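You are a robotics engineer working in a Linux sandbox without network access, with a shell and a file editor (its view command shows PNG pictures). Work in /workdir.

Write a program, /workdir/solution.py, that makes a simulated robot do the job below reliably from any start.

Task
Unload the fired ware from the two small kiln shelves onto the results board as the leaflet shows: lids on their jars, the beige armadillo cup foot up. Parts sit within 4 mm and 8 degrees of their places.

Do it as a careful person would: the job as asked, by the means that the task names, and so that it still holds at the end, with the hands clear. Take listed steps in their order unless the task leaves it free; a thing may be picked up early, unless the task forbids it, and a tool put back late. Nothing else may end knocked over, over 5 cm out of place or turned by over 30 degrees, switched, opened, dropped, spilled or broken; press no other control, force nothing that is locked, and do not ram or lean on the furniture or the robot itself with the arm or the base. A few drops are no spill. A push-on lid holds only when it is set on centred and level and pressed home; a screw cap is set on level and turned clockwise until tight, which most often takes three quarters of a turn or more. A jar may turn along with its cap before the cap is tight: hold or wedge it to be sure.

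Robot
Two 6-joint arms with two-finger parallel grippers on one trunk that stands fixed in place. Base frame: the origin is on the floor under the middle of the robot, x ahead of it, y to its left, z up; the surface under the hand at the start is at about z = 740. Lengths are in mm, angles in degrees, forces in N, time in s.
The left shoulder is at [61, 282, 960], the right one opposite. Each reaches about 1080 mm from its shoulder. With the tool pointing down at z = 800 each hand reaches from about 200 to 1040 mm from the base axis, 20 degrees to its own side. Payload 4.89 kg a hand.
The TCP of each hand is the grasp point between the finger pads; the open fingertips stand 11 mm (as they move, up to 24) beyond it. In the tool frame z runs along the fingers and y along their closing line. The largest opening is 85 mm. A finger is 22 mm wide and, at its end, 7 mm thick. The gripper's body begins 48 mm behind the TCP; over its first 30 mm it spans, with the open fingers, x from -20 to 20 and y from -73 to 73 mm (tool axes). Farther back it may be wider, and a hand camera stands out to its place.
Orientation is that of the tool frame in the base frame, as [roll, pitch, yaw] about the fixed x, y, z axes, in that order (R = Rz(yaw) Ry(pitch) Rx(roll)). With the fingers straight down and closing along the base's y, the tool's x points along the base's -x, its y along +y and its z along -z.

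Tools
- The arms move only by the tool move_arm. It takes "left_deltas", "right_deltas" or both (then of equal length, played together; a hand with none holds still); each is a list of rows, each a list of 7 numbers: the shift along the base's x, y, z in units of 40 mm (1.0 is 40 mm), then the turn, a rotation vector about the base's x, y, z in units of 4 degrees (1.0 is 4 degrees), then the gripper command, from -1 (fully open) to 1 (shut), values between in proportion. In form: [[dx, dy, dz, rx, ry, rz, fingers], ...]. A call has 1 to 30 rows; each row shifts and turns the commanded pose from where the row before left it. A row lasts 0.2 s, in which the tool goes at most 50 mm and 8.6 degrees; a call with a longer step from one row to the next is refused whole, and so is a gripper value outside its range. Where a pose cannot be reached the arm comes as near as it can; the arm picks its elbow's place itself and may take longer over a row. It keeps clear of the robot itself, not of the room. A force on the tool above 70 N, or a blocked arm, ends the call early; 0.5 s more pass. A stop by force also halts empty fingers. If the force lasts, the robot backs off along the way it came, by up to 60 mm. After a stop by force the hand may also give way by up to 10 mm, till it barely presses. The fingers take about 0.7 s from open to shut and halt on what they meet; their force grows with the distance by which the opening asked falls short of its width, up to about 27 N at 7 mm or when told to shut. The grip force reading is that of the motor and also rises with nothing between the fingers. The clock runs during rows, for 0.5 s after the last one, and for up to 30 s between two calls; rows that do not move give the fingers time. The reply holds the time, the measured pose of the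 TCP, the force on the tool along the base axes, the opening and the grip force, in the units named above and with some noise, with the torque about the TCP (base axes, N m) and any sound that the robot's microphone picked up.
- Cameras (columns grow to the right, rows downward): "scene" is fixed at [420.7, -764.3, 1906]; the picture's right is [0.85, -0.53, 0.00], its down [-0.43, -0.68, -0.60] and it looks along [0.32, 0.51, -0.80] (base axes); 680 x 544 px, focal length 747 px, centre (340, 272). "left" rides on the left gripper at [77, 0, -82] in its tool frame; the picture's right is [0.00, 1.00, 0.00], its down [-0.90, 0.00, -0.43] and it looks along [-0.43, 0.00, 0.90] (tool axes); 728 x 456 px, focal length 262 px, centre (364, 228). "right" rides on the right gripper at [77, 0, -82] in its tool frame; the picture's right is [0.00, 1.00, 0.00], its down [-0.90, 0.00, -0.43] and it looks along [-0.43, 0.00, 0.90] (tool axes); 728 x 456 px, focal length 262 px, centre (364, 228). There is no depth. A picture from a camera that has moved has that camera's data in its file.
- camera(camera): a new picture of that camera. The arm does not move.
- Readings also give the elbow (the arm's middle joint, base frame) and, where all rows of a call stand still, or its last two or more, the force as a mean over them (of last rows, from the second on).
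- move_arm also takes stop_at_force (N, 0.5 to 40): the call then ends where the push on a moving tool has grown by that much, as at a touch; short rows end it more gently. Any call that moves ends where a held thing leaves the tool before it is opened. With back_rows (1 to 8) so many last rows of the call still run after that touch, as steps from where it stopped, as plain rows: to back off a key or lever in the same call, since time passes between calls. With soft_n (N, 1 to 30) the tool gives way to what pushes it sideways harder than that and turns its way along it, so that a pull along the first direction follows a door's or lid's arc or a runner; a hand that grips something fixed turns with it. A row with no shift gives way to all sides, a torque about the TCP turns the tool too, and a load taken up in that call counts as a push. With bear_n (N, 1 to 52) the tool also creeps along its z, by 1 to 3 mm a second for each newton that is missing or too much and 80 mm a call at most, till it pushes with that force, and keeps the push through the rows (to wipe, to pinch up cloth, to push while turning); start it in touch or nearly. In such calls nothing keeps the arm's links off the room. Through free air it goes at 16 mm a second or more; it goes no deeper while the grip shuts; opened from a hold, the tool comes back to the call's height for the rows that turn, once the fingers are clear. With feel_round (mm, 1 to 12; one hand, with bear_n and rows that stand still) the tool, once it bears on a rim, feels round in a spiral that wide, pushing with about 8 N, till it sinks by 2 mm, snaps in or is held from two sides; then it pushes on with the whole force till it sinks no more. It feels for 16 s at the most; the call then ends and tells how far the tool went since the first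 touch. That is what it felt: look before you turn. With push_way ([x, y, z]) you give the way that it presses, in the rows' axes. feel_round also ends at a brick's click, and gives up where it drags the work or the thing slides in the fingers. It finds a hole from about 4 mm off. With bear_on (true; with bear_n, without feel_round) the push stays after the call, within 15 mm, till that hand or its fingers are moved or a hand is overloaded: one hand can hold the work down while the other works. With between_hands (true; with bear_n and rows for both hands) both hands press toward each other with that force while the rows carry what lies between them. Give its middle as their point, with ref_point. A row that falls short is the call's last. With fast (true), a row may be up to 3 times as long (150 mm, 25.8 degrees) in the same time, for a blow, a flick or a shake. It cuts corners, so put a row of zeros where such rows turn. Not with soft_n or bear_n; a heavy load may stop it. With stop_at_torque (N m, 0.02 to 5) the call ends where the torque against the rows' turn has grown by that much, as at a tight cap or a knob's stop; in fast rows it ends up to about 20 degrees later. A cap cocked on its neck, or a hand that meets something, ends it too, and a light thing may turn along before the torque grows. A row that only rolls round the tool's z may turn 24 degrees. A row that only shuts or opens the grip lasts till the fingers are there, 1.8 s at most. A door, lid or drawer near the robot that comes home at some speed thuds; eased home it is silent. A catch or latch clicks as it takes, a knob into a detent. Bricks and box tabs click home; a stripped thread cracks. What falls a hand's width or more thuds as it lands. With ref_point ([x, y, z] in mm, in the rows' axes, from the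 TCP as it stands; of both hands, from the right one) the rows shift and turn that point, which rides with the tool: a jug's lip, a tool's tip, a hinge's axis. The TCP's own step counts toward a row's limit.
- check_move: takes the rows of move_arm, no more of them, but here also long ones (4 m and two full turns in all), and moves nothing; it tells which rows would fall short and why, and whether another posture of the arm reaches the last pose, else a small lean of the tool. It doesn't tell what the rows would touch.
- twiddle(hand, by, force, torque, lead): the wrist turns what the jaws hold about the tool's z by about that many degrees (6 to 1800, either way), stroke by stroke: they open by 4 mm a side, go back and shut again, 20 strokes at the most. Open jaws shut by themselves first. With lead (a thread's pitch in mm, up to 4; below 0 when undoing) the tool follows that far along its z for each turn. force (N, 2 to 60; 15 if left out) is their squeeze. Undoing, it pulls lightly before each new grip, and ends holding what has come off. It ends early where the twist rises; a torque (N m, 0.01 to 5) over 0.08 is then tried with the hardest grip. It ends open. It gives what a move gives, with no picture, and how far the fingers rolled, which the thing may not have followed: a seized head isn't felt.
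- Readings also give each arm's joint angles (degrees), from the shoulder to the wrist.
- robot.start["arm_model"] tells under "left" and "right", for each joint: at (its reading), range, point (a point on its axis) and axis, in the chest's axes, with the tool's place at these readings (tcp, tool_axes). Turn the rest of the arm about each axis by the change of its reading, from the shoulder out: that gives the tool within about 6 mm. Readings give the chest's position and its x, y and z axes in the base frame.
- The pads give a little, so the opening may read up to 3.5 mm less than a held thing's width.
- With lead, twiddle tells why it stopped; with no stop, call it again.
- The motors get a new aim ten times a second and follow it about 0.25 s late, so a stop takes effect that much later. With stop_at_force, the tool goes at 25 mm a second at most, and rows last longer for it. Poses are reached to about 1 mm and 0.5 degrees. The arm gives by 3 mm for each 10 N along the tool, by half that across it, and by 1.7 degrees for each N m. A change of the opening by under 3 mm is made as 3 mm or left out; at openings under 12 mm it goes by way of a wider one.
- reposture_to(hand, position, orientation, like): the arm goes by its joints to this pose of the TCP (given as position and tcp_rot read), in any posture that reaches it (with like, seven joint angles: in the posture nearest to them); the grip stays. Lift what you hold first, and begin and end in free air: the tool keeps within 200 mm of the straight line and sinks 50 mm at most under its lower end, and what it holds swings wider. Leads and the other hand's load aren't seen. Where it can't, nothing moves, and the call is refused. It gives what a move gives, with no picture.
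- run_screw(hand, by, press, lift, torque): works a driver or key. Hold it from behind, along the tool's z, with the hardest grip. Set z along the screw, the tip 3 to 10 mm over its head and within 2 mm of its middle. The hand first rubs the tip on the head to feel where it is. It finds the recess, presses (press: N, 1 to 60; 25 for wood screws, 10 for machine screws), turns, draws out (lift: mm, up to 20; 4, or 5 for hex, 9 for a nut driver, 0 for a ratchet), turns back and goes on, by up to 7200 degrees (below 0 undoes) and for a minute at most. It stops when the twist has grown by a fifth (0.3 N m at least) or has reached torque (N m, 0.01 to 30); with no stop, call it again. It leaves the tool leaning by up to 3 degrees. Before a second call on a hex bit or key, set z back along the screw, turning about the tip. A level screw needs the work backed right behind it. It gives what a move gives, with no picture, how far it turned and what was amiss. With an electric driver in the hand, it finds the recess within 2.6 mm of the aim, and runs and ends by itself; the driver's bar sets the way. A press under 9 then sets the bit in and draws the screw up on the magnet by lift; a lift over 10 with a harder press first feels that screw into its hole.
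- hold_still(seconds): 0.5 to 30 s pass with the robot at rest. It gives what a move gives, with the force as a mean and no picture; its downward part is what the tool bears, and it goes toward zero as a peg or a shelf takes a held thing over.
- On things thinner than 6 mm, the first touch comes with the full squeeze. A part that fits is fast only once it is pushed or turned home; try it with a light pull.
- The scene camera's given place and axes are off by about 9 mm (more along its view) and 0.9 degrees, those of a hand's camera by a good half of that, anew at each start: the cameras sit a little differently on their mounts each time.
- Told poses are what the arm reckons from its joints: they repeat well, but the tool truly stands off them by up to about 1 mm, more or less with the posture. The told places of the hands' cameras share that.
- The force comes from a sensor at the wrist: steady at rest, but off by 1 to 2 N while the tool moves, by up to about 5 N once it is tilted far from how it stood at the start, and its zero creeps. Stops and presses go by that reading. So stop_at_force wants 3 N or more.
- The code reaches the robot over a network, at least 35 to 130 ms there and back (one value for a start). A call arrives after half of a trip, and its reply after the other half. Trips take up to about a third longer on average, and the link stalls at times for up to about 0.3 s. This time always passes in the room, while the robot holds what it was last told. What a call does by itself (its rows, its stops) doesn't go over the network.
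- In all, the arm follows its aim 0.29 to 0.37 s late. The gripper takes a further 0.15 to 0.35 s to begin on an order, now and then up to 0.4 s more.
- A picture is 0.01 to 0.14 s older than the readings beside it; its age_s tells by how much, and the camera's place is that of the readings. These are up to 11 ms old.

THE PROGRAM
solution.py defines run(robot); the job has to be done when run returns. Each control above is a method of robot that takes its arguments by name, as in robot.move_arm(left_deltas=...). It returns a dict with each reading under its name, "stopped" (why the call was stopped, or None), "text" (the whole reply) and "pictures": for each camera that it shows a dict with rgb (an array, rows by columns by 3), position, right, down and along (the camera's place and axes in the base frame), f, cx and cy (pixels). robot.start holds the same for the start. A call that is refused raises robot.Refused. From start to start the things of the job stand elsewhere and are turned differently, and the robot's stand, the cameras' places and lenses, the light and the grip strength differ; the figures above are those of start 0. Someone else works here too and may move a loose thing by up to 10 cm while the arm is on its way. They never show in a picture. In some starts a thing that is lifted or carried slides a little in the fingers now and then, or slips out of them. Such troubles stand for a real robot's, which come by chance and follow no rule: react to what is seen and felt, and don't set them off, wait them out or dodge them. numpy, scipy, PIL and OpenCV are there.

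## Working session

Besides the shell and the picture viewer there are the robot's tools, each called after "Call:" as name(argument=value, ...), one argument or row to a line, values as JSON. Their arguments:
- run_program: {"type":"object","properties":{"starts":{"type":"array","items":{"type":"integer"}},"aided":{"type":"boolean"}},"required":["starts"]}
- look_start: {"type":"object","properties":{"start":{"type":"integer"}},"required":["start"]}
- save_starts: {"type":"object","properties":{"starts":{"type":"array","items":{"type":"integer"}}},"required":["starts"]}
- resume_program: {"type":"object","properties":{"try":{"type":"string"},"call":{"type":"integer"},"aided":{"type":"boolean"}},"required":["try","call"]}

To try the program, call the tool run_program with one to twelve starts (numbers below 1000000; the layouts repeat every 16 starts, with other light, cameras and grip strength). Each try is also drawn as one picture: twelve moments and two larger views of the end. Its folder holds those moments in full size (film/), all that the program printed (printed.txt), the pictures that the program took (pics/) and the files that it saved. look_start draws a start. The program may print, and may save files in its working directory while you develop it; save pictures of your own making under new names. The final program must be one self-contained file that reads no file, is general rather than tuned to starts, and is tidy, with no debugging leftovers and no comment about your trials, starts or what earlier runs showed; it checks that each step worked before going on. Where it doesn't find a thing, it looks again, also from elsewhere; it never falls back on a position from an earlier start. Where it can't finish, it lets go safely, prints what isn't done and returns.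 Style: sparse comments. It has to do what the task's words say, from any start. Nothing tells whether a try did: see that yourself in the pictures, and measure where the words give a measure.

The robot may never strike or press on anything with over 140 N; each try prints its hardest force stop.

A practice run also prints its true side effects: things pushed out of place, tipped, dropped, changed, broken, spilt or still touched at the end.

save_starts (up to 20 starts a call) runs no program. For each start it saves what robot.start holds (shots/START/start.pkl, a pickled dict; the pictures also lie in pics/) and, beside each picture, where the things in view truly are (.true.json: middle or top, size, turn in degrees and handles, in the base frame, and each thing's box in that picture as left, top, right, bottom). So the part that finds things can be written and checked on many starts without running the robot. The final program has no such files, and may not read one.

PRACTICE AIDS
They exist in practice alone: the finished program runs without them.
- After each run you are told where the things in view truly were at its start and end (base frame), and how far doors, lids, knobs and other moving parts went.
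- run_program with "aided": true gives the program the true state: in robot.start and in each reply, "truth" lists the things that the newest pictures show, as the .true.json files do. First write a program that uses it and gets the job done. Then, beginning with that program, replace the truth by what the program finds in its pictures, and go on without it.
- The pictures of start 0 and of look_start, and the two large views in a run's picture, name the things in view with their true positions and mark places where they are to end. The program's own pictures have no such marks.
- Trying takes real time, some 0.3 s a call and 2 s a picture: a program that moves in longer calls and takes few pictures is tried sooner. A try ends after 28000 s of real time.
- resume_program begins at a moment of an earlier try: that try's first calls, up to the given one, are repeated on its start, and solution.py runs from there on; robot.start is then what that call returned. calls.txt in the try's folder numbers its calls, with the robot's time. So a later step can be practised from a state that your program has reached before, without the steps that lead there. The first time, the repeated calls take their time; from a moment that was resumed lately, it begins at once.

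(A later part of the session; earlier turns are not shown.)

View /workdir/runs/004_start0/film.png

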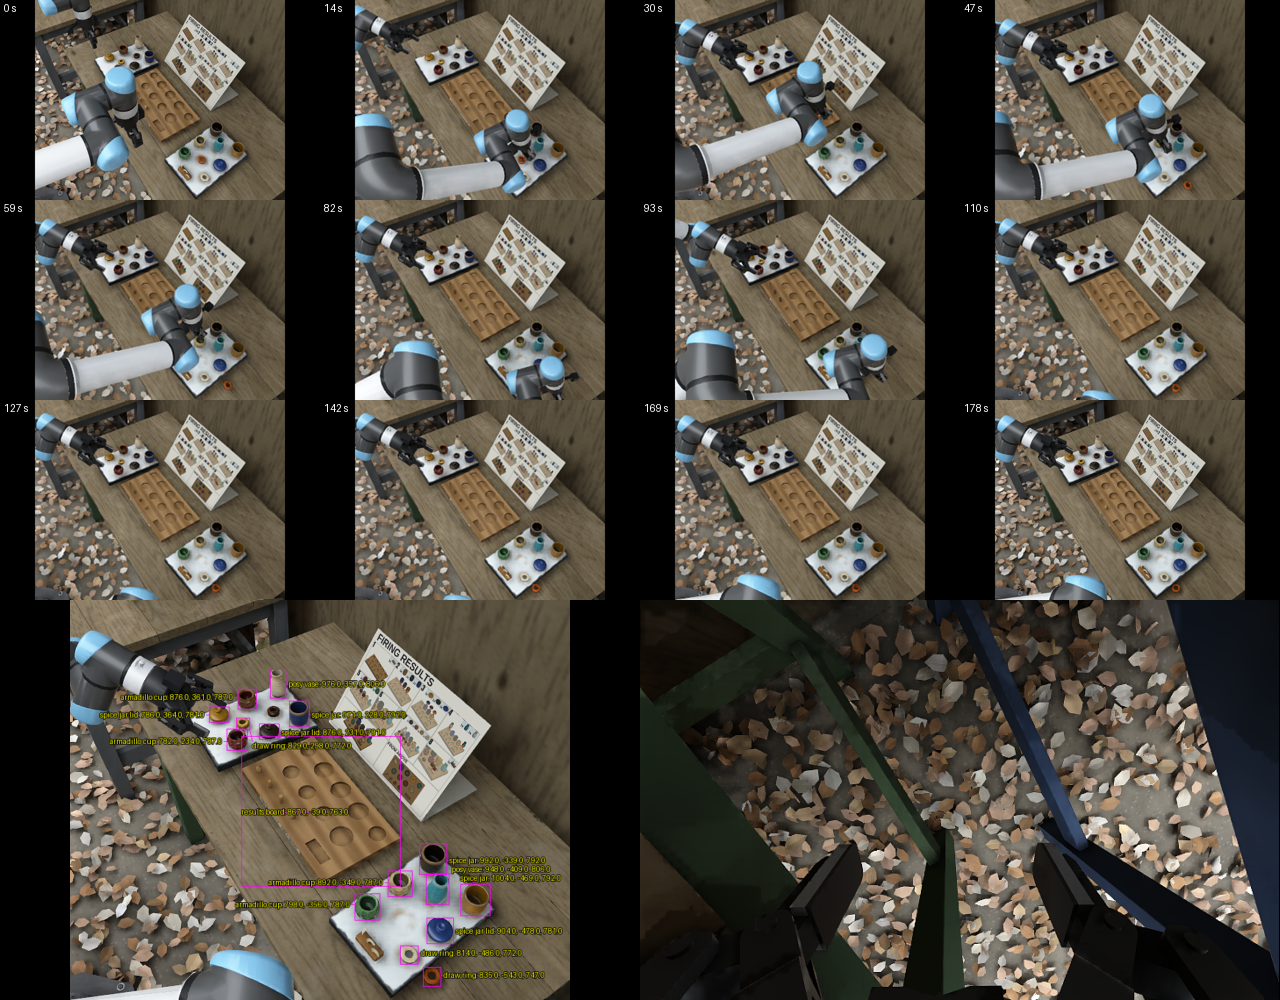

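```bash
cd /workdir; cat > dev/mini.py <<'E'
import numpy as np, time, pickle
from scipy.spatial.transform import Rotation as Rot
np.set_printoptions(suppress=True)
DOWN=np.diag([-1.,1,-1])
def rz(a): return Rot.from_euler('z',a,degrees=True).as_matrix()
def ry(a): return Rot.from_euler('y',a,degrees=True).as_matrix()
def rx(a): return Rot.from_euler('x',a,degrees=True).as_matrix()
def ik(h,p,R):
    s=1 if h=='left' else -1
    w=np.array(p,float)-242*R[:,2]-np.array([60,420*s,960])
    az=np.arctan2(w[1],w[0])+s*np.arcsin(133.3/np.hypot(w[0],w[1]))
    f=np.array([np.cos(az),np.sin(az),0]); n=np.array([-np.sin(az),np.cos(az),0])
    a=np.cross(R[:,2],n); sn=np.linalg.norm(a); a/=sn
    w1=w-100*a
    D=np.hypot(w1@f,w1[2])
    roll=np.degrees(np.arctan2(-R[:,1]@a,-R[:,0]@a))
    return D,roll,np.degrees(az),np.degrees(np.arcsin(min(1,sn)))
def att(az,tilt,far=True):
    return rz(az)@ry(-tilt)@DOWN@(rz(180) if far else np.eye(3))
def rv(R): return np.degrees(Rot.from_matrix(R).as_rotvec())
def mat(v): return Rot.from_rotvec(np.radians(v)).as_matrix()
def tip(w): return 11+np.sqrt(57.5**2-(37-(85-w)/2)**2)-44
G=lambda w:float(np.clip(1-w/42.5,-1,1))
class M:
    def __init__(s,robot):
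        s.r=robot; s.last=robot.start; s.g={'left':-1,'right':-1}; s.pics=[]
    def pose(s,h):
        return np.array(s.last[h+'_position'],float), Rot.from_euler('xyz',s.last[h+'_tcp_rot'],degrees=True).as_matrix()
    def rep(s,h,tag=''):
        L=s.last
        print(tag,h[0],L[h+'_position'],'t',L['t'],'F',L[h+'_contact_force'],'w',L[h+'_gripper_width'],L[h+'_finger_force'],(L['stopped'] or '')[:60])
    def rows(s,h,p,R,step,n=None):
        p0,R0=s.pose(h); w=rv(R@R0.T)
        ro=np.degrees(np.unwrap(np.radians([ik(h,p0+(p-p0)*t,mat(w*t)@R0)[1] for t in np.linspace(0,1,20)])))
        tw=ro[-1]-ik(h,p,R)[1]; tw=360*round(tw/360)
        if tw:
            w=rv(R@R0.T); z=rv(R0.T@R); 
            sw=np.cross(R0[:,2],R[:,2]); sw*=np.degrees(np.arctan2(np.linalg.norm(sw),R0[:,2]@R[:,2]))/(np.linalg.norm(sw)+1e-9)
            t0=rv((mat(sw)@R0).T@R)[2]; want=-(ik(h,p,R)[1]-ro[0]); t0+=360*round((want-t0)/360)
            f=lambda t: mat(sw*t)@R0@rz(t0*t); ang=np.hypot(np.linalg.norm(sw),t0)*1.1
        else: f=lambda t: mat(w*t)@R0; ang=np.linalg.norm(w)
        n=n or max(1,int(np.ceil(max(np.linalg.norm(p-p0)/step,ang/8))))
        return [[float(x) for x in [*((p-p0)/n/40),*(rv(f((i+1)/n)@f(i/n).T)/4),s.g[h]]] for i in range(n)]
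    def go(s,h,p=None,R=None,g=None,step=40,extra=0,say=None,**kw):
        p0,R0=s.pose(h)
        if R is None: R=R0
        if p is None: p=p0
        if g is not None: s.g[h]=g
        p=np.array(p,float)
        rows=s.rows(h,p,R,step)+[[0,0,0,0,0,0,s.g[h]]]*extra
        while rows:
            s.last=s.r.move_arm(**{h+'_deltas':rows[:30]},**kw); rows=rows[30:]
        p1,R1=s.pose(h)
        if say or s.last['stopped']: s.rep(h,say or 'STOP')
        if not s.last['stopped'] and (np.linalg.norm(p1-p)>4 or np.linalg.norm(rv(R1@R.T))>3):
            print('MISSED',p,p1,ik(h,p,R),s.last['text']); s.save(); raise RuntimeError('missed')
    def wait(s,h,t=0.5,say='wait'):
        s.last=s.r.hold_still(seconds=t); s.rep(h,say)
    def cam(s,c,tag=''):
        r=s.r.camera(camera=c); p=dict(r['pictures'][c]); p['cam']=c; p['tag']=tag
        p['read']={k:v for k,v in s.last.items() if k not in('pictures','truth','text')}; p['truth']=r.get('truth'); s.pics.append(p)
        return r
    def save(s): pickle.dump(s.pics,open('pics.pkl','wb'))
E
cat dev/mini.py > solution.py; cat >> solution.py <<'E'
def run(robot):
    m=M(robot); h='right'
    m.go(h,[700,-300,1000],att(-25,15))
    RL=att(-50,65,False)
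    m.go('left',[680,250,1000],RL)
    look=np.array([np.cos(np.radians(-50)),np.sin(np.radians(-50)),0])
    items=[('ring',(853,-417),36,772,15,-25),('cup',(802,-357),58,780,15,-25),('lid',(904,-478),19,791,15,-30),('vase',(948,-409),28,828,15,-25),('jar',(1004,-469),54,803,25,-25),('cone',(745,-426),24,772,0,5)]
    for name,(x,y),w,ztip,tilt,az in items:
        R=att(az,tilt)
        if name=='cone': R=att(-85,0)
        p=np.array([x,y,ztip])-R[:,2]*tip(w)
        if name in('cup','vase','jar'): p+=np.array([np.cos(np.radians(az)),np.sin(np.radians(az)),0])*4
        m.go(h,[p[0],p[1],930],R,g=G(min(85,w+18)))
        m.go(h,p+[0,0,60]); m.cam(h,name+'_pre60')
        if name=='cone':
            for az2 in (-25,-60,-120,-150):
                m.go(h,[x,y,850],att(az2,10),g=-1); m.cam(h,'cone_v')
            m.go(h,[x,y,900],att(0,30,False)); 
            for az2 in (0,-40,40):
                m.go(h,[x,y,870],att(az2,30,False)); m.cam(h,'cone_n')
            break
        m.go(h,p+[0,0,30]); m.cam(h,name+'_pre30')
        m.go(h,p,stop_at_force=6,say=name); m.cam(h,name+'_at')
        m.go(h,g=1,extra=2,say='shut'); m.cam(h,name+'_shut')
        m.go(h,p+[0,0,25]); m.wait(h); m.cam(h,name+'_lift')
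        m.go(h,[p[0],p[1],950])
        c=np.array([760,0,1020.]); off=p-[x,y,765]
        m.go(h,c+rz(-5-az)@off,rz(-5-az)@R)
        hh={'ring':7,'cup':22,'lid':10,'vase':35,'jar':25}[name]
        for dz in (0,-35):
            cam=c+[0,0,hh+dz]-look*175
            m.go('left',cam-RL@[77,0,-82],RL,extra=1); m.cam('left',name+'_side')
        m.cam(h,name+'_held')
        m.go('left',m.pose('left')[0]-look*80)
        m.go(h,[p[0],p[1],950],R)
        m.go(h,p+[0,0,8]); m.go(h,p-[0,0,4],stop_at_force=4,say='down'); m.wait(h)
        m.go(h,g=G(min(85,w+18)),extra=2)
        m.go(h,[p[0],p[1],930])
    m.save()
E
```

```text
(no output)
```

Call:
run_program(
  starts=[0],
  aided=true,
)

```text
start 0: the program ran to its end; ended at 176 s after 150 calls; force stops 0; side effects: none; picture: runs/005_start0/film.png
truly, at the start (base frame, mm): results board middle [867.0, -39.0, 763.0], turned -90.0 degrees; armadillo cup middle [802.0, -357.0, 787.0], turned -85.0 degrees; armadillo cup middle [876.0, 361.0, 787.0], turned -92.0 degrees; armadillo cup middle [782.0, 234.0, 787.0], turned -92.0 degrees; armadillo cup middle [892.0, -349.0, 787.0], turned -85.0 degrees; spice jar middle [971.0, 228.0, 792.0], turned -92.0 degrees; spice jar lid middle [904.0, -478.0, 781.0], turned -175.0 degrees; spice jar middle [992.0, -339.0, 792.0], turned -85.0 degrees; spice jar lid middle [876.0, 231.0, 781.0], turned 178.0 degrees; spice jar middle [1004.0, -469.0, 792.0], turned -85.0 degrees; spice jar lid middle [786.0, 364.0, 781.0], turned 178.0 degrees; posy vase middle [976.0, 357.0, 806.0], turned -92.0 degrees; posy vase middle [948.0, -409.0, 806.0], turned -85.0 degrees; draw ring middle [814.0, -486.0, 772.0], turned -85.0 degrees; draw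 ring middle [829.0, 298.0, 772.0], turned -92.0 degrees; draw ring middle [853.0, -417.0, 772.0], turned -85.0 degrees
truly, at the end (base frame, mm): results board middle [867.0, -39.0, 763.0], turned -90.0 degrees; armadillo cup middle [802.0, -358.0, 787.0], turned -80.0 degrees; armadillo cup middle [876.0, 361.0, 787.0], turned -92.0 degrees; armadillo cup middle [782.0, 234.0, 787.0], turned -92.0 degrees; armadillo cup middle [892.0, -349.0, 787.0], turned -85.0 degrees; spice jar middle [971.0, 228.0, 792.0], turned -92.0 degrees; spice jar lid middle [905.0, -477.0, 781.0], turned -171.0 degrees; spice jar middle [992.0, -339.0, 792.0], turned -85.0 degrees; spice jar lid middle [876.0, 231.0, 781.0], turned 178.0 degrees; spice jar middle [1004.0, -470.0, 792.0], turned -85.0 degrees; spice jar lid middle [786.0, 364.0, 781.0], turned 178.0 degrees; posy vase middle [976.0, 357.0, 806.0], turned -92.0 degrees; posy vase middle [949.0, -410.0, 806.0], turned -81.0 degrees; draw ring middle [814.0, -486.0, 772.0], turned -85.0 degrees; draw ring middle [829.0, 298.0, 772.0], turned -92.0 degrees; draw ring middle [853.0, -417.0, 772.0], turned -85.0 degrees
ring r [848.2, -414.7, 793.8] t 13.7 F [-0.4, -0.3, 0.2] w 54.0 0.1 
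shut r [848.1, -414.7, 793.8] t 15.8 F [-0.5, 0.1, -0.1] w 35.5 26.7 
wait r [847.5, -414.8, 819.2] t 17.8 F [-0.3, 0.4, -0.8] w 35.5 26.4 
down r [847.7, -414.7, 793.7] t 34.8 F [-0.1, 0.6, -0.1] w 35.5 26.7 stopped in row 1 (right hand): the force on the tool changed
wait r [847.7, -414.8, 793.7] t 35.8 F [-0.1, 0.6, -0.5] w 35.5 26.9 
cup r [800.5, -356.7, 797.9] t 45.1 F [-0.2, 0.8, -0.4] w 75.5 0.0 
shut r [800.4, -356.7, 798.0] t 47.1 F [-0.1, 0.5, -0.3] w 57.7 26.1 
wait r [801.2, -356.9, 823.7] t 49.2 F [0.2, 0.1, -1.2] w 57.7 26.5 
down r [801.3, -357.3, 798.1] t 63.5 F [0.5, 0.1, 0.8] w 57.4 26.2 stopped in row 1 (right hand): the force on the tool changed
wait r [801.3, -357.3, 798.1] t 64.6 F [0.4, 0.0, 0.0] w 57.4 26.0 
lid r [898.0, -474.7, 814.5] t 73.6 F [-0.2, 0.6, -0.3] w 37.7 0.1 
shut r [897.9, -474.7, 814.8] t 75.6 F [-0.5, -0.1, 0.8] w 20.7 26.7 
wait r [898.8, -474.5, 838.7] t 77.8 F [0.0, -0.3, -0.9] w 20.4 26.8 
down r [898.2, -474.7, 816.6] t 92.8 F [-0.2, 0.1, 1.3] w 20.0 26.7 stopped in row 1 (right hand): the force on the tool changed
wait r [898.2, -474.7, 816.7] t 93.9 F [-0.8, -0.1, 0.4] w 20.0 27.0 
vase r [945.8, -408.0, 851.2] t 104.4 F [-0.3, -0.1, -0.2] w 45.9 0.1 
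shut r [945.8, -408.0, 851.1] t 106.2 F [0.2, 0.2, -0.5] w 32.9 27.0 
wait r [946.4, -408.6, 875.3] t 108.2 F [-0.2, 0.1, -1.5] w 32.9 27.1 
down r [946.5, -408.6, 852.2] t 122.5 F [0.4, 0.5, 0.3] w 32.6 26.3 stopped in row 1 (right hand): the force on the tool changed
wait r [946.4, -408.6, 852.2] t 123.6 F [0.2, 0.2, -0.4] w 32.6 27.0 
jar r [999.3, -466.8, 821.2] t 132.5 F [-0.2, 0.0, -0.6] w 72.5 0.1 
shut r [999.2, -466.8, 821.1] t 134.5 F [-0.6, 0.4, -0.4] w 54.0 26.7 
wait r [1000.0, -467.3, 846.2] t 136.6 F [-0.1, 0.2, -1.6] w 54.0 26.6 
down r [999.6, -467.5, 821.0] t 152.3 F [-0.1, 0.3, -0.4] w 54.0 26.4 stopped in row 1 (right hand): the force on the tool changed
wait r [999.6, -467.5, 821.0] t 153.3 F [-0.3, 0.3, -0.4] w 54.0 26.4
```

```bash
cd /workdir; python3 -c "
import pickle,numpy as np,cv2
P=pickle.load(open('runs/005_start0/pics.pkl','rb'))
print([(i,p['tag']) for i,p in enumerate(P)])
S=[p for p in P if p['tag'].endswith('side')]
W=np.vstack([np.hstack([cv2.resize(p['rgb'][::-1,::-1][60:320,264:464],None,fx=1.5,fy=1.5,interpolation=cv2.INTER_CUBIC) for p in S[k::2]]) for k in range(2)])
cv2.imwrite('tmp/m.png',W[...,::-1])
"
```

```text
[(0, 'ring_pre60'), (1, 'ring_pre30'), (2, 'ring_at'), (3, 'ring_shut'), (4, 'ring_lift'), (5, 'ring_side'), (6, 'ring_side'), (7, 'ring_held'), (8, 'cup_pre60'), (9, 'cup_pre30'), (10, 'cup_at'), (11, 'cup_shut'), (12, 'cup_lift'), (13, 'cup_side'), (14, 'cup_side'), (15, 'cup_held'), (16, 'lid_pre60'), (17, 'lid_pre30'), (18, 'lid_at'), (19, 'lid_shut'), (20, 'lid_lift'), (21, 'lid_side'), (22, 'lid_side'), (23, 'lid_held'), (24, 'vase_pre60'), (25, 'vase_pre30'), (26, 'vase_at'), (27, 'vase_shut'), (28, 'vase_lift'), (29, 'vase_side'), (30, 'vase_side'), (31, 'vase_held'), (32, 'jar_pre60'), (33, 'jar_pre30'), (34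, 'jar_at'), (35, 'jar_shut'), (36, 'jar_lift'), (37, 'jar_side'), (38, 'jar_side'), (39, 'jar_held'), (40, 'cone_pre60'), (41, 'cone_v'), (42, 'cone_v'), (43, 'cone_v'), (44, 'cone_v'), (45, 'cone_n'), (46, 'cone_n'), (47, 'cone_n')]
```

View /workdir/tmp/m.png

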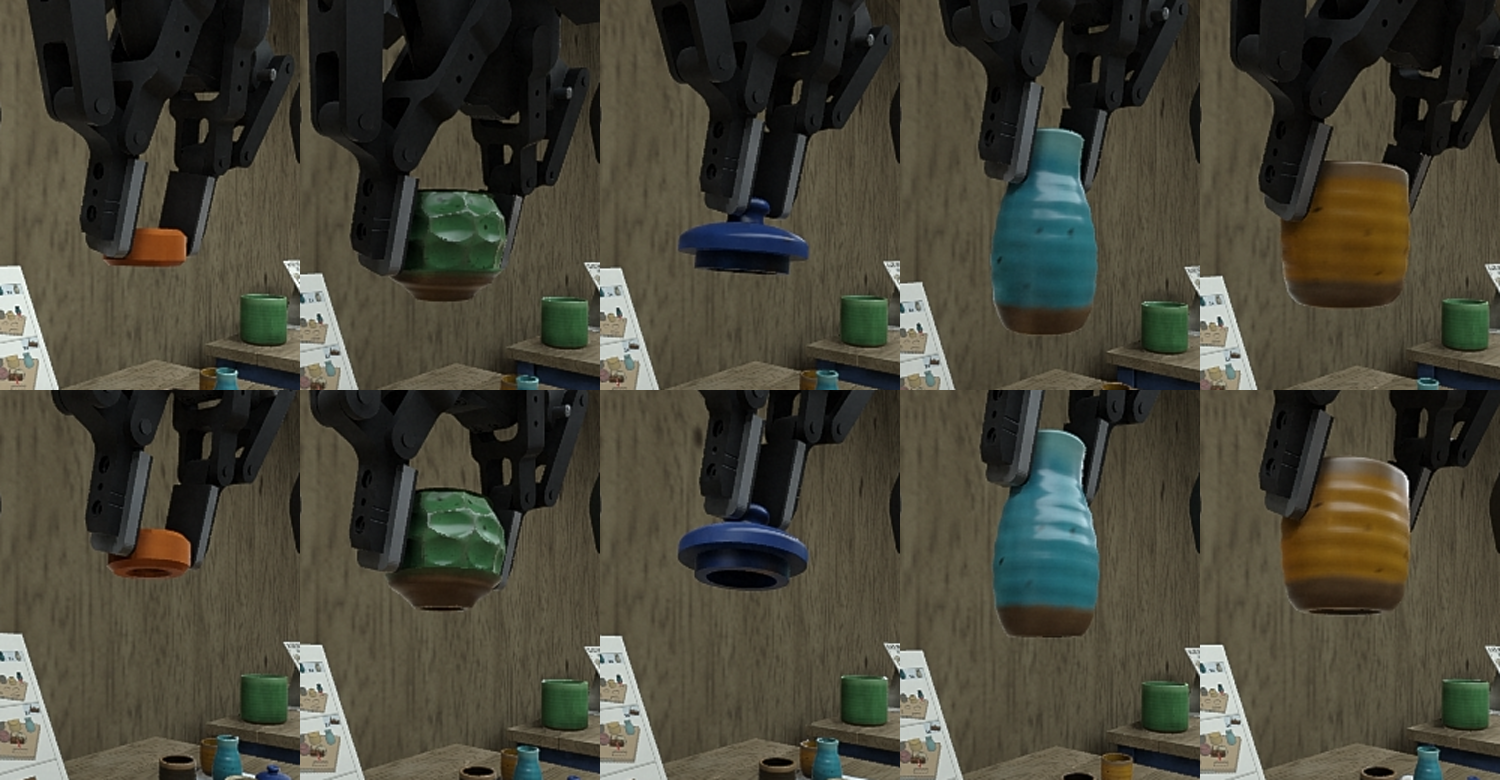

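```bash
cd /workdir; cat > dev/util.py <<'E'
import pickle,numpy as np,cv2
from scipy.spatial.transform import Rotation as Rot
np.set_printoptions(suppress=True,precision=2,linewidth=200)
a=np.arctan2(0.4295,0.9031)
M=np.array([[0,1,0],[-np.cos(a),0,-np.sin(a)],[-np.sin(a),0,np.cos(a)]]).T
Q=pickle.load(open('/workdir/tmp/ba_tcp.pkl','rb'))
def tool(p,h=None):
    h=h or p['cam']; return np.array(p['read'][h+'_position']),Rot.from_euler('xyz',p['read'][h+'_tcp_rot'],degrees=True).as_matrix()
def cam(p):
    t,R=tool(p); m=Q[p['cam']]; C=R@M
    return t+R@[77,0,-82]+C@m[:3], C@Rot.from_rotvec(np.radians(m[3:])).as_matrix()
def proj(p,X):
    o,C=cam(p); Y=(X-o)@C; return Y[...,:2]/Y[...,2:]*p['f']+[p['cx']-.5,p['cy']-.5]
def samp(p,X):
    u=proj(p,X).astype('f4'); return cv2.remap(p['rgb'],u[...,0],u[...,1],cv2.INTER_CUBIC)
E
cat > tmp/a.py <<'E'
import sys; sys.path.insert(0,'dev')
from util import *
P=pickle.load(open('runs/005_start0/pics.pkl','rb'))
ims=[]
for i in (5,13,21,29,37):
    p=P[i]; o,C=cam(p); c=np.array([760,0,1020.]); d=c-o; d[2]=0; d/=np.linalg.norm(d); r=np.array([d[1],-d[0],0])
    s=5.
    U,V=np.meshgrid(np.arange(-34,34,1/s),np.arange(90,-6,-1/s))
    im=samp(p,c+U[...,None]*r+V[...,None]*[0,0,1]); im=np.clip(255*(im/255.)**.7,0,255).astype('u1').copy()
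    for x in range(-30,31,10): im[:,int((x+34)*s)]=(im[:,int((x+34)*s)]//2+100)
    for z in range(0,90,10): im[int((90-z)*s)]=im[int((90-z)*s)]//2+100; cv2.putText(im,str(z),(0,int((90-z)*s)),0,.4,(255,255,0))
    ims.append(im)
cv2.imwrite('tmp/m.png',np.hstack(ims)[...,::-1])
W=np.vstack([np.hstack([P[i]['rgb'][150:456,194:534] for i in (k,k+8,k+16,k+24,k+32)]) for k in (0,1,4)])
cv2.imwrite('tmp/m2.png',W[...,::-1])
E
python3 tmp/a.py
```

```text
(no output)
```

View /workdir/tmp/m.png

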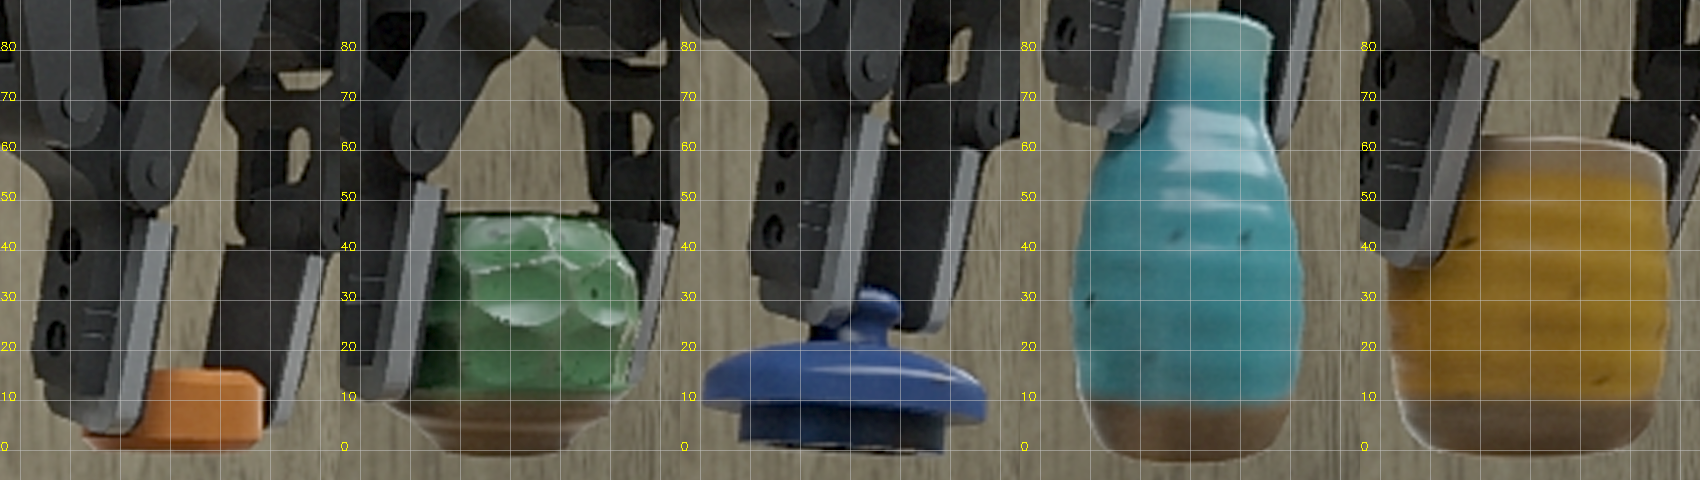

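View /workdir/tmp/m2.png

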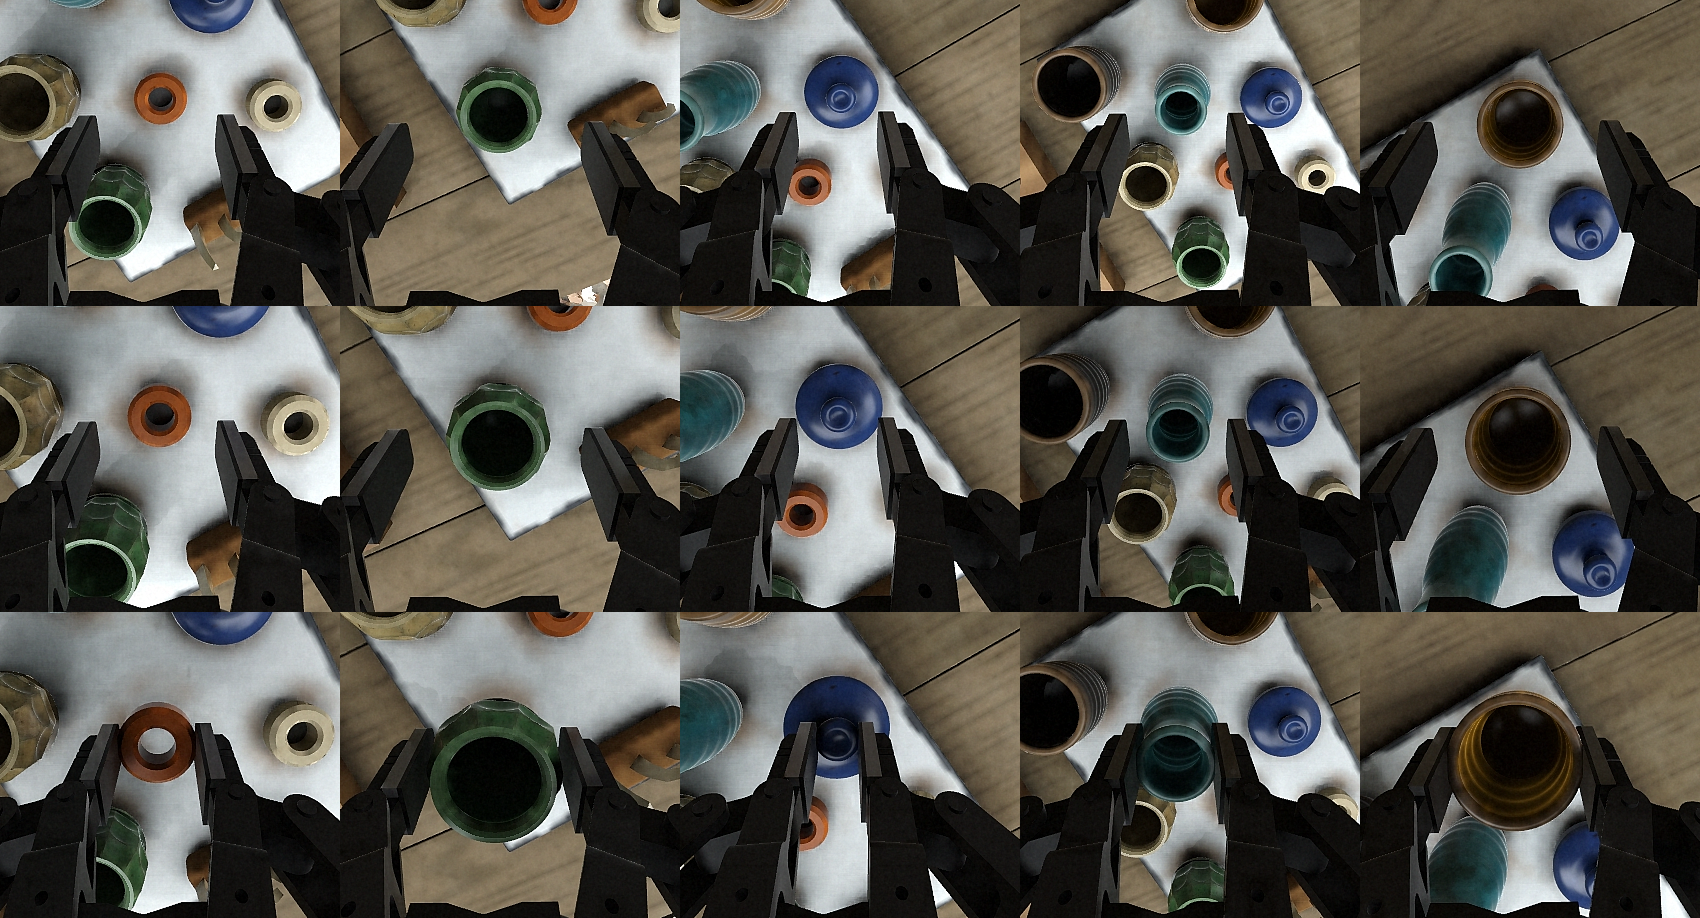

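```bash
cd /workdir; cat > tmp/a.py <<'E'
import sys; sys.path.insert(0,'dev')
from util import *
P=pickle.load(open('runs/005_start0/pics.pkl','rb'))
ims=[]
for i in (40,41,43,44,45,47):
    p=P[i]; u=proj(p,np.array([747,-426,780.])).astype(int)
    im=cv2.getRectSubPix(p['rgb'],(180,130),(float(u[0]),float(u[1])))
    ims.append(cv2.resize(im,None,fx=2.6,fy=2.6,interpolation=cv2.INTER_CUBIC))
cv2.imwrite('tmp/m.png',np.vstack([np.hstack(ims[:3]),np.hstack(ims[3:])])[...,::-1])
E
python3 tmp/a.py
```

```text
(no output)
```

View /workdir/tmp/m.png

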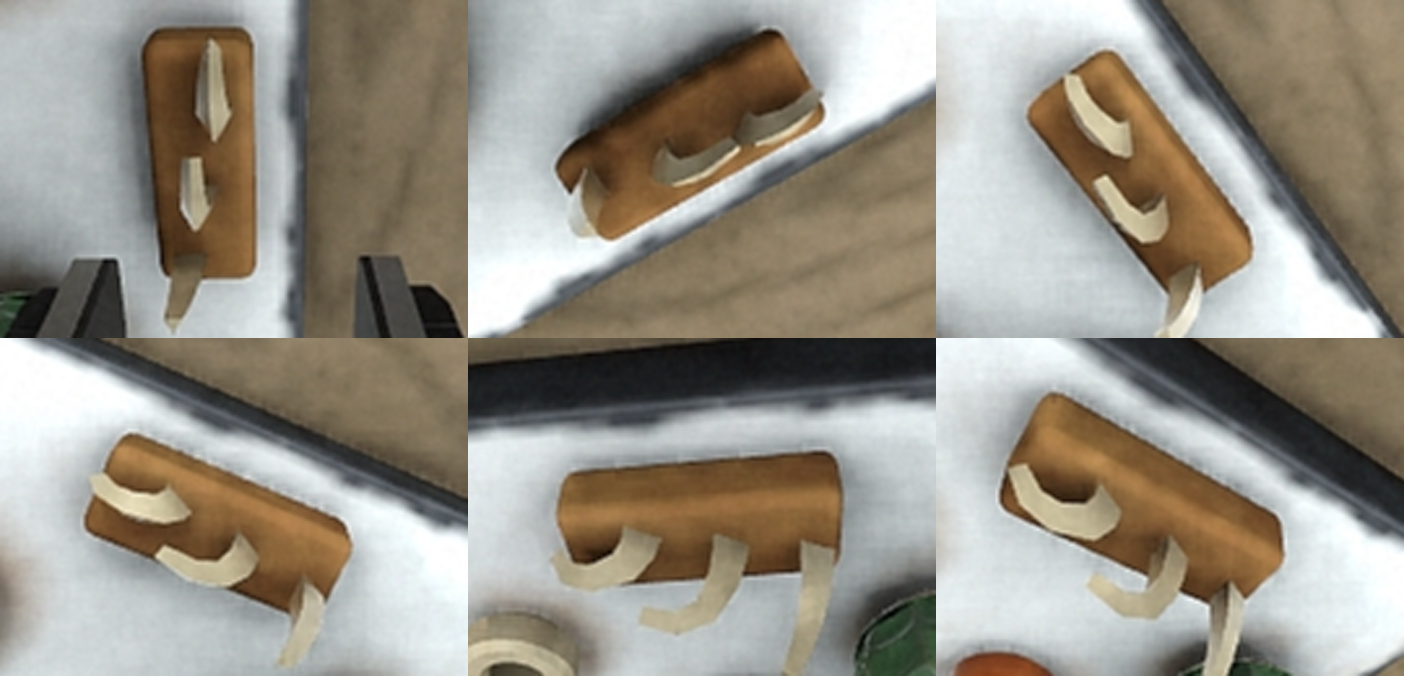

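```bash
mkdir -p /workdir/src; cd /workdir; cat > src/10_base.py <<'E'
"""Unloads two kiln shelves onto the results board in the order of the leaflet.

Lengths are in mm and angles in degrees. A pose is a pair (position, axes) in the base frame.
"""
import itertools

import cv2
import numpy as np
from scipy.optimize import linear_sum_assignment
from scipy.spatial.transform import Rotation

UP = np.array([0.0, 0.0, 1.0])
SIDE = {"left": 1, "right": -1}
OTHER = {"left": "right", "right": "left"}


class Trouble(Exception):
    """A step did not work out."""


def turn(vector):
    return Rotation.from_rotvec(np.radians(vector)).as_matrix()


def turn_of(axes):
    return np.degrees(Rotation.from_matrix(axes).as_rotvec())


def yawed(angle):
    c, s = np.cos(np.radians(angle)), np.sin(np.radians(angle))
    return np.array([[c, -s, 0], [s, c, 0], [0, 0, 1]])


def yaw_of(axes):
    return np.degrees(np.arctan2(axes[1, 0], axes[0, 0]))


def wrap(angle):
    return (angle + 180) % 360 - 180


def norm(vectors):
    return np.linalg.norm(vectors, axis=-1)


def angle_between(a, b):
    return np.degrees(np.arctan2(norm(np.cross(a, b)), a @ b))


def swing(a, b):
    """The shortest turn that takes direction a to direction b."""
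    axis = np.cross(a, b)
    return axis / (norm(axis) + 1e-12) * angle_between(a, b)


def compose(a, b):
    return a[0] + a[1] @ b[0], a[1] @ b[1]


def inverse(pose):
    return -pose[1].T @ pose[0], pose[1].T


def shifted(pose, by):
    return pose[0] + by, pose[1]


def apply(pose, points):
    return points @ pose[1].T + pose[0]


def grid(*axes):
    return np.stack(np.meshgrid(*axes, indexing="ij"), -1).reshape(-1, len(axes))
E
cat > src/20_shapes.py <<'E'


class Shape:
    """An outline of (radius, height) pairs swept round an axis, or round a small rectangle."""

    def __init__(self, outline, creases, glaze, core=(0, 0), extras=()):
        self.outline = np.array(outline, float)
        self.creases, self.glaze = list(creases), list(glaze)
        self.core = np.array(core, float)
        self.extras = np.array(extras, float).reshape(-1, 3)
        self.radius, self.height = self.outline.max(0)
        self.extent = self.radius + norm(self.core)
        self.middle = UP * self.height / 2
        step = np.roll(self.outline, -1, 0) - self.outline
        self.normals = np.c_[step[:, 1], -step[:, 0]] / (norm(step)[:, None] + 1e-9)
        angles = np.radians(np.arange(0, 360, 7.5) + 3.75)
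        outward = np.c_[np.cos(angles), np.sin(angles)]
        centres = np.sign(outward) * self.core
        if self.core.any():
            stations = []
            for k in range(0, 48, 3):
                if k % 12 == 0:
                    count = int(norm(centres[k] - centres[k - 1]) / 2.5)
                    side = np.round(outward[k])
                    stations += [(c, side) for c in np.linspace(centres[k - 1], centres[k], count)]
                stations.append((centres[k + 1], outward[k + 1]))
            centres, outward = np.array(stations).transpose(1, 0, 2)
        self.centres, self.outward = centres, outward
        self.skin = self.sweep(self.outline)
        solid = np.zeros((400, 240), np.uint8)
        both = [np.round((self.outline * [s, 1] + [40, 5]) * 4).astype(np.int32) for s in (1, -1)]
        solid = np.zeros((400, 320), np.uint8)
        for half in both:
            cv2.fillPoly(solid, [half], 1)
        self.solid = cv2.erode(solid, np.ones((3, 3), np.uint8))[:, 160:] > 0

    def sweep(self, outline):
        flat = self.centres[None] + outline[:, 0, None, None] * self.outward[None]
        return np.dstack([flat, np.broadcast_to(outline[:, 1, None], flat.shape[:2])])

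    def radial(self, points):
        return norm(np.maximum(abs(points[..., :2]) - self.core, 0))

    def in_sight(self, points, eye):
        ray = (eye - points) / norm(eye - points)[:, None]
        probe = points[:, None] + ray[:, None] * np.arange(2, 2 * self.extent + self.height, 1.5)[:, None]
        r = np.minimum(self.radial(probe) * 4 + 0.5, 159).astype(int)
        z = np.clip((probe[..., 2] + 5) * 4 + 0.5, 0, 399).astype(int)
        return ~self.solid[z, r].any(1)

    def edges(self, eye):
        """Points and tangents of the outline and the creases that show from the eye."""
        ahead = ((eye[:2] - self.centres) * self.outward).sum(1)
        r, z = self.outline.T[:, :, None]
        facing = self.normals[:, :1] * (ahead - r) + self.normals[:, 1:] * (eye[2] - z)
        front = facing > 0
        before = np.roll(front, 1, 0)
        shown = front != before
        shown[self.creases] = (front | before)[self.creases]
        shown[self.outline[:, 0] == 0] = False
        points = [self.skin[shown]]
        along = np.c_[-self.outward[:, 1], self.outward[:, 0], np.zeros(len(ahead))]
        tangents = [along[np.nonzero(shown)[1]]]
        for j, k in zip(*np.nonzero(front[:-1] != np.roll(front, -1, 1)[:-1])):
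            after = (k + 1) % len(ahead)
            share = facing[j, k] / (facing[j, k] - facing[j, after])
            low, high = self.skin[j:j + 2, k] * (1 - share) + self.skin[j:j + 2, after] * share
            count = round(norm(high - low) / 3)
            if count and self.normals[j, 0] > 0:
                points.append(low + (high - low) * (np.arange(count)[:, None] + 0.5) / count)
                tangents.append(np.tile((high - low) / norm(high - low), (count, 1)))
        points, tangents = np.vstack(points), np.vstack(tangents)
        seen = self.in_sight(points, eye)
        return points[seen], tangents[seen]

    def glazed(self, eye):
        """Points of the coloured surface that show from the eye."""
        rows = np.array(self.glaze)
        points = self.sweep((self.outline[rows] + self.outline[rows + 1]) / 2)[:, ::2]
        lean = self.normals[rows]
        normals = np.dstack([lean[:, 0, None, None] * self.outward[None, ::2],
                             np.broadcast_to(lean[:, 1, None], points.shape[:2])])
        points = points[((eye - points) * normals).sum(2) > 0.15 * norm(eye - points)]
        return points[self.in_sight(points, eye)]


JAR = Shape([(0, 0), (22, 0), (25, 5), (26.3, 12), (27, 25), (26.8, 38), (26, 48), (25.7, 53.5), (24.7, 55),
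             (22.7, 55), (22, 53), (23, 25), (20, 6), (0, 6)], [7, 9], [2, 3, 4, 5, 10, 11])
LID = Shape([(16.5, 0), (20.5, 0), (20.5, 8), (28, 8), (28, 12), (26, 14.5), (20, 18.5), (12, 21), (7, 22), (7, 24),
             (10, 28), (9.5, 30), (7.5, 31.5), (0, 31.5), (0, 9), (16.5, 9)], [0, 1], [2, 3, 4, 5, 6, 12, 14])
VASE = Shape([(0, 0), (15, 0), (20, 7), (22.5, 20), (23, 30), (21.5, 45), (17, 60), (14.5, 70), (15, 80), (14, 81),
              (12, 81), (11.5, 70), (18, 30), (14, 6), (0, 6)], [8, 10], [2, 3, 4, 5, 6, 7, 9])
CUP = Shape([(0, 2), (9, 2), (9.5, 0), (12.5, 0), (15, 4), (25, 10), (27.5, 15), (28.5, 25), (27, 35), (23.5, 44),
             (19.5, 44), (23, 25), (18, 11), (0, 9)], [2, 3, 9, 10], [5, 6, 7, 8, 9])
RING = Shape([(9, 1.5), (10.5, 0), (15, 0), (17.8, 2.5), (17.8, 12.5), (15, 15), (10.5, 15), (9, 13.5)],
             [0, 7], [1, 2, 3, 4, 5])
PACK = Shape([(0, 0), (1, 0), (3, 1), (4, 3), (4, 13), (3, 15), (1, 16), (0, 16)], [], [3, 4, 5], core=(28, 8))
E
cat > src/30_view.py <<'E'


CAMERA_LEAN = 25.44
CAMERA = (np.array([77.0, 0.0, -82.0]), turn([0, -CAMERA_LEAN, 0]) @ yawed(90))


def tip_length(width):
    return np.sqrt(57.5 ** 2 - (width / 2 - 5.5) ** 2) - 33


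def gripper_blocks(width):
    """Convex blocks of the gripper in the tool frame, each with four corners at either end."""
    y, z = width / 2, tip_length(width)
    knuckle = np.interp(width, [0, 85], [50, 69])
    spans = [((11, y, y + 7.5, z), (11, y, y + 14, z - 9)),
             ((11, y, y + 14, z - 9), (11, y, y + 16, z - 37)),
             ((13, y, y + 16, z - 37), (19, y, y + 32, z - 46)),
             ((19, y, y + 32, z - 46), (19, 6, knuckle, -78))]
    blocks = []
    for side in (1, -1):
        for ends in spans:
            blocks.append([[(sx * x, side * b, h) for sx in (-1, 1) for b in (inner, outer)]
                           for x, inner, outer, h in ends])
    blocks.append([[(sx * x, sy * b, h) for sx in (-1, 1) for sy in (-1, 1)]
                   for x, b, h in ((30, 18, -62), (37, 30, -80))])
    return np.array(blocks, float)


class View:
    """A picture from a hand's camera, placed by the hand's pose and the camera's mount."""

    def __init__(self, picture, tool, mount, width):
        self.tool, self.width = tool, width
        self.focal = picture["f"]
        self.centre = np.array([picture["cx"], picture["cy"]]) - 0.5
        self.rgb = cv2.GaussianBlur(picture["rgb"].astype(np.float32), (0, 0), 0.7)
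        self.tone = 16 * np.sqrt(self.rgb + 4)
        dx, dy = (cv2.Sobel(self.tone, cv2.CV_32F, a, 1 - a, scale=0.125) for a in (1, 0))
        xx, yy, xy = ((a * b).sum(2) for a, b in ((dx, dx), (dy, dy), (dx, dy)))
        tensor = cv2.GaussianBlur(np.dstack([xx - yy, 2 * xy, xx + yy]), (0, 0), 0.6)
        self.grain = tensor[..., :2] / (tensor[..., 2:] + 30)
        self.mount_at(mount)

    def mount_at(self, mount):
        self.eye, self.axes = compose(self.tool, mount)
        self.free = np.ones(self.rgb.shape[:2], np.uint8)
        for block in gripper_blocks(self.width):
            self.cover(self.free, apply(self.tool, block.reshape(-1, 3)), 5)

    def project(self, points):
        local = (points - self.eye) @ self.axes
        return local[..., :2] / np.maximum(local[..., 2:], 1) * self.focal + self.centre

    def cover(self, mask, points, margin):
        hull = cv2.convexHull(np.clip(self.project(points), -3000, 3000).round().astype(np.int32))
        cv2.fillConvexPoly(mask, hull, 0)
        cv2.polylines(mask, [hull], True, 0, 2 * margin)

    @staticmethod
    def sample(image, pixels, how=cv2.INTER_LINEAR):
        flat = pixels.reshape(-1, 2).astype(np.float32)
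        rows = np.pad(flat, ((0, 512 - len(flat) % 512), (0, 0))).reshape(-1, 512, 2)
        values = cv2.remap(image, rows, None, how).reshape(rows.size // 2, -1)[:len(flat)]
        return values.reshape(pixels.shape[:-1] + image.shape[2:])

    def open_at(self, pixels, mask):
        inside = (abs(pixels - self.centre) < self.centre - 4).all(-1)
        return inside & (self.sample(mask, pixels, cv2.INTER_NEAREST) > 0)

    def trace(self, points, tangents):
        """Pixels of edge points, and the edges' normals there."""
        pixels = self.project(points)
        along = self.project(points + 0.1 * tangents) - pixels
        along /= norm(along)[..., None] + 1e-9
        return pixels, along[..., ::-1] * [1, -1]

    def agreement(self, pixels, normals):
        """From -1 to 1: how far the picture has an edge of that direction at each pixel."""
        x, y = normals[..., 0], normals[..., 1]
        grain = self.sample(self.grain, pixels)
        return grain[..., 0] * (x * x - y * y) + grain[..., 1] * 2 * x * y

    def snap(self, points, tangents, reach, mask):
        """Edge points that show, their misses in pixels, and the misses' slopes by position."""
        pixels, normals = self.trace(points, tangents)
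        steps = np.arange(-reach - 0.5, reach + 0.6, 0.25)
        line = pixels[:, None] + normals[:, None] * steps[:, None]
        along = (normals[:, ::-1] * [-1, 1])[:, None]
        tone = sum(self.sample(self.tone, line + k * along) for k in (-1, 0, 1)) / 3
        rise = norm(tone[:, 4:] - tone[:, :-4])
        peak = np.zeros(rise.shape, bool)
        peak[:, 1:-1] = (rise[:, 1:-1] >= rise[:, :-2]) & (rise[:, 1:-1] > rise[:, 2:]) & (rise[:, 1:-1] > 3.5)
        best = (peak * np.sqrt(rise) * np.exp(-(steps[2:-2] / reach) ** 2)).argmax(1)
        good = peak.any(1) & self.open_at(pixels, mask)
        local = (points - self.eye) @ self.axes
        slope = np.c_[normals, -(normals * local[:, :2]).sum(1) / local[:, 2]] * self.focal / local[:, 2:]
        return points[good], steps[2:-2][best][good], (slope @ self.axes.T)[good]


def edges_at(shape, pose, view):
    points, tangents = shape.edges(apply(inverse(pose), view.eye))
    return apply(pose, points), tangents @ pose[1].T


def motion_slopes(points, slopes, about):
    return np.c_[slopes, np.radians(np.cross(points - about, slopes))]


def moved(pose, step, about):
    axes = turn(step[3:])
    return about + axes @ (pose[0] - about) + step[:3], axes @ pose[1]


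def robust_step(rows, misses, scale, spread, drift):
    """A least-squares step that discounts stray edges and keeps the total drift within its spread."""
    step = np.zeros(len(spread))
    for _ in range(4):
        weights = 1 / (1 + ((misses - rows @ step) / scale) ** 2) / scale ** 2 / 4
        step = np.linalg.solve((rows.T * weights) @ rows + np.diag(spread ** -2.0),
                               (rows.T * weights) @ misses - drift / spread ** 2)
    return step


def fit(shape, pose, views, spread, reaches=(3, 2, 1.5, 1.5), frame=np.eye(3)):
    """Refines a pose against (view, mask) pairs; spread is its freedom along and about the frame's axes."""
    drift, spread = np.zeros(6), np.array(spread, float)
    into = np.kron(np.eye(2), frame)
    for reach in reaches:
        about = apply(pose, shape.middle)
        found = [view.snap(*edges_at(shape, pose, view), reach, mask) for view, mask in views]
        points, misses, slopes = (np.concatenate(column) for column in zip(*found))
        step = robust_step(motion_slopes(points, slopes, about) @ into, misses, reach / 3, spread, drift)
        drift += step
        pose = moved(pose, into @ step, about)
    return pose
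E
cat > dev/lib.py <<'E'
import glob,pickle,sys,time,json
for f in sorted(glob.glob('/workdir/src/*.py')): exec(compile(open(f).read(),f,'exec'))
np.set_printoptions(suppress=True,precision=2,linewidth=200)
Q=pickle.load(open('/workdir/tmp/ba_tcp.pkl','rb'))
MOUNT0={h:compose(CAMERA,(Q[h][:3],turn(Q[h][3:]))) for h in SIDE}
def toolof(p,h=None):
    h=h or p['cam']; return np.array(p['read'][h+'_position']),Rotation.from_euler('xyz',p['read'][h+'_tcp_rot'],degrees=True).as_matrix()
def mkview(p,mount=None): return View(p,toolof(p),mount or MOUNT0[p['cam']],p['read'][p['cam']+'_gripper_width'])
def crop(v,centre,half,sc,marks=(),mask=None,gamma=.7):
    c=np.round(v.project(np.array(centre,float))).astype(int)
    A=np.float32([[sc,0,(half-c[0])*sc],[0,sc,(half-c[1])*sc]])
    im=cv2.warpAffine((255*(v.rgb/255)**gamma).astype('u1'),A,(int(2*half*sc),int(2*half*sc)),flags=cv2.INTER_CUBIC)
    if mask is not None:
        m=cv2.warpAffine(mask,A,im.shape[:2],flags=cv2.INTER_NEAREST); im[m==0,2]=np.minimum(255,im[m==0,2].astype(int)+60)
    for pts,col in marks:
        for u in v.project(pts): cv2.circle(im,tuple(np.round((u+half-c)*sc*16).astype(int).clip(-1e6,1e6).astype(int).tolist()),18,col,-1,cv2.LINE_AA,4)
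    return im
def sheet(ims,n,name='m'):
    ims=list(ims); 
    while len(ims)%n: ims.append(ims[0]*0)
    cv2.imwrite(f'/workdir/tmp/{name}.png',np.vstack([np.hstack(ims[i:i+n]) for i in range(0,len(ims),n)])[...,::-1])
E
cat > tmp/a.py <<'E'
exec(open('dev/lib.py').read())
P=pickle.load(open('runs/005_start0/pics.pkl','rb'))
ims=[[],[],[]]
for k,S,xy in [(0,RING,(853,-417)),(8,CUP,(802,-357)),(16,LID,(904,-478)),(24,VASE,(948,-409)),(32,JAR,(1004,-469))]:
    for row,i in enumerate((k+1,k+3,k+5)):
        v=mkview(P[i]); t=time.time()
        if row<2: pose=fit(S,(np.array([*xy,765.]),np.eye(3)),[(v,v.free)],[5,5,.01,.01,.01,.01],(5,3,2,1.5))
        else: pose=fit(S,(np.array([760,0,1020.]),np.eye(3)),[(w,w.free) for w in (v,mkview(P[i+1]),mkview(P[i+2]))],[5,5,5,5,5,.01],(5,3,2,1.5))
        print(P[i]['tag'],pose[0],turn_of(pose[1]),round(time.time()-t,3))
        ims[row].append(crop(v,apply(pose,S.middle),80,2.1,[(edges_at(S,pose,v)[0],(255,0,255))],v.free))
sheet(sum(ims,[]),5)
E
python3 tmp/a.py
```

```text
ring_pre30 [ 852.99 -416.95  765.  ] [-0. -0. -0.] 0.006
ring_shut [ 853.44 -416.87  765.  ] [-0. -0.  0.] 0.006
ring_side [ 759.92   -0.49 1020.84] [-1.19 -1.88  0.  ] 0.074
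cup_pre30 [ 800.88 -357.21  765.  ] [-0. -0.  0.] 0.008
cup_shut [ 802.45 -356.25  765.  ] [-0. -0. -0.] 0.008
cup_side [ 760.04   -0.47 1020.38] [-0.47 -0.87 -0.  ] 0.07
lid_pre30 [ 903.87 -477.72  765.  ] [-0. -0. -0.] 0.008
lid_shut [ 903.29 -477.47  765.  ] [ 0.  0. -0.] 0.008
lid_side [ 760.43    1.81 1019.87] [ 4.6  -0.47  0.02] 0.077
vase_pre30 [ 947.98 -409.42  765.  ] [ 0. -0.  0.] 0.01
vase_shut [ 948.1  -408.95  765.  ] [ 0.  0. -0.] 0.01
vase_side [ 759.77    1.16 1021.07] [ 1.05  0.43 -0.  ] 0.073
jar_pre30 [1003.85 -469.28  765.  ] [-0. -0.  0.] 0.008
jar_shut [1003.92 -469.39  765.  ] [-0.  0. -0.] 0.008
jar_side [ 760.47   -0.4  1022.3 ] [ 0.57 -0.43 -0.01] 0.075
```

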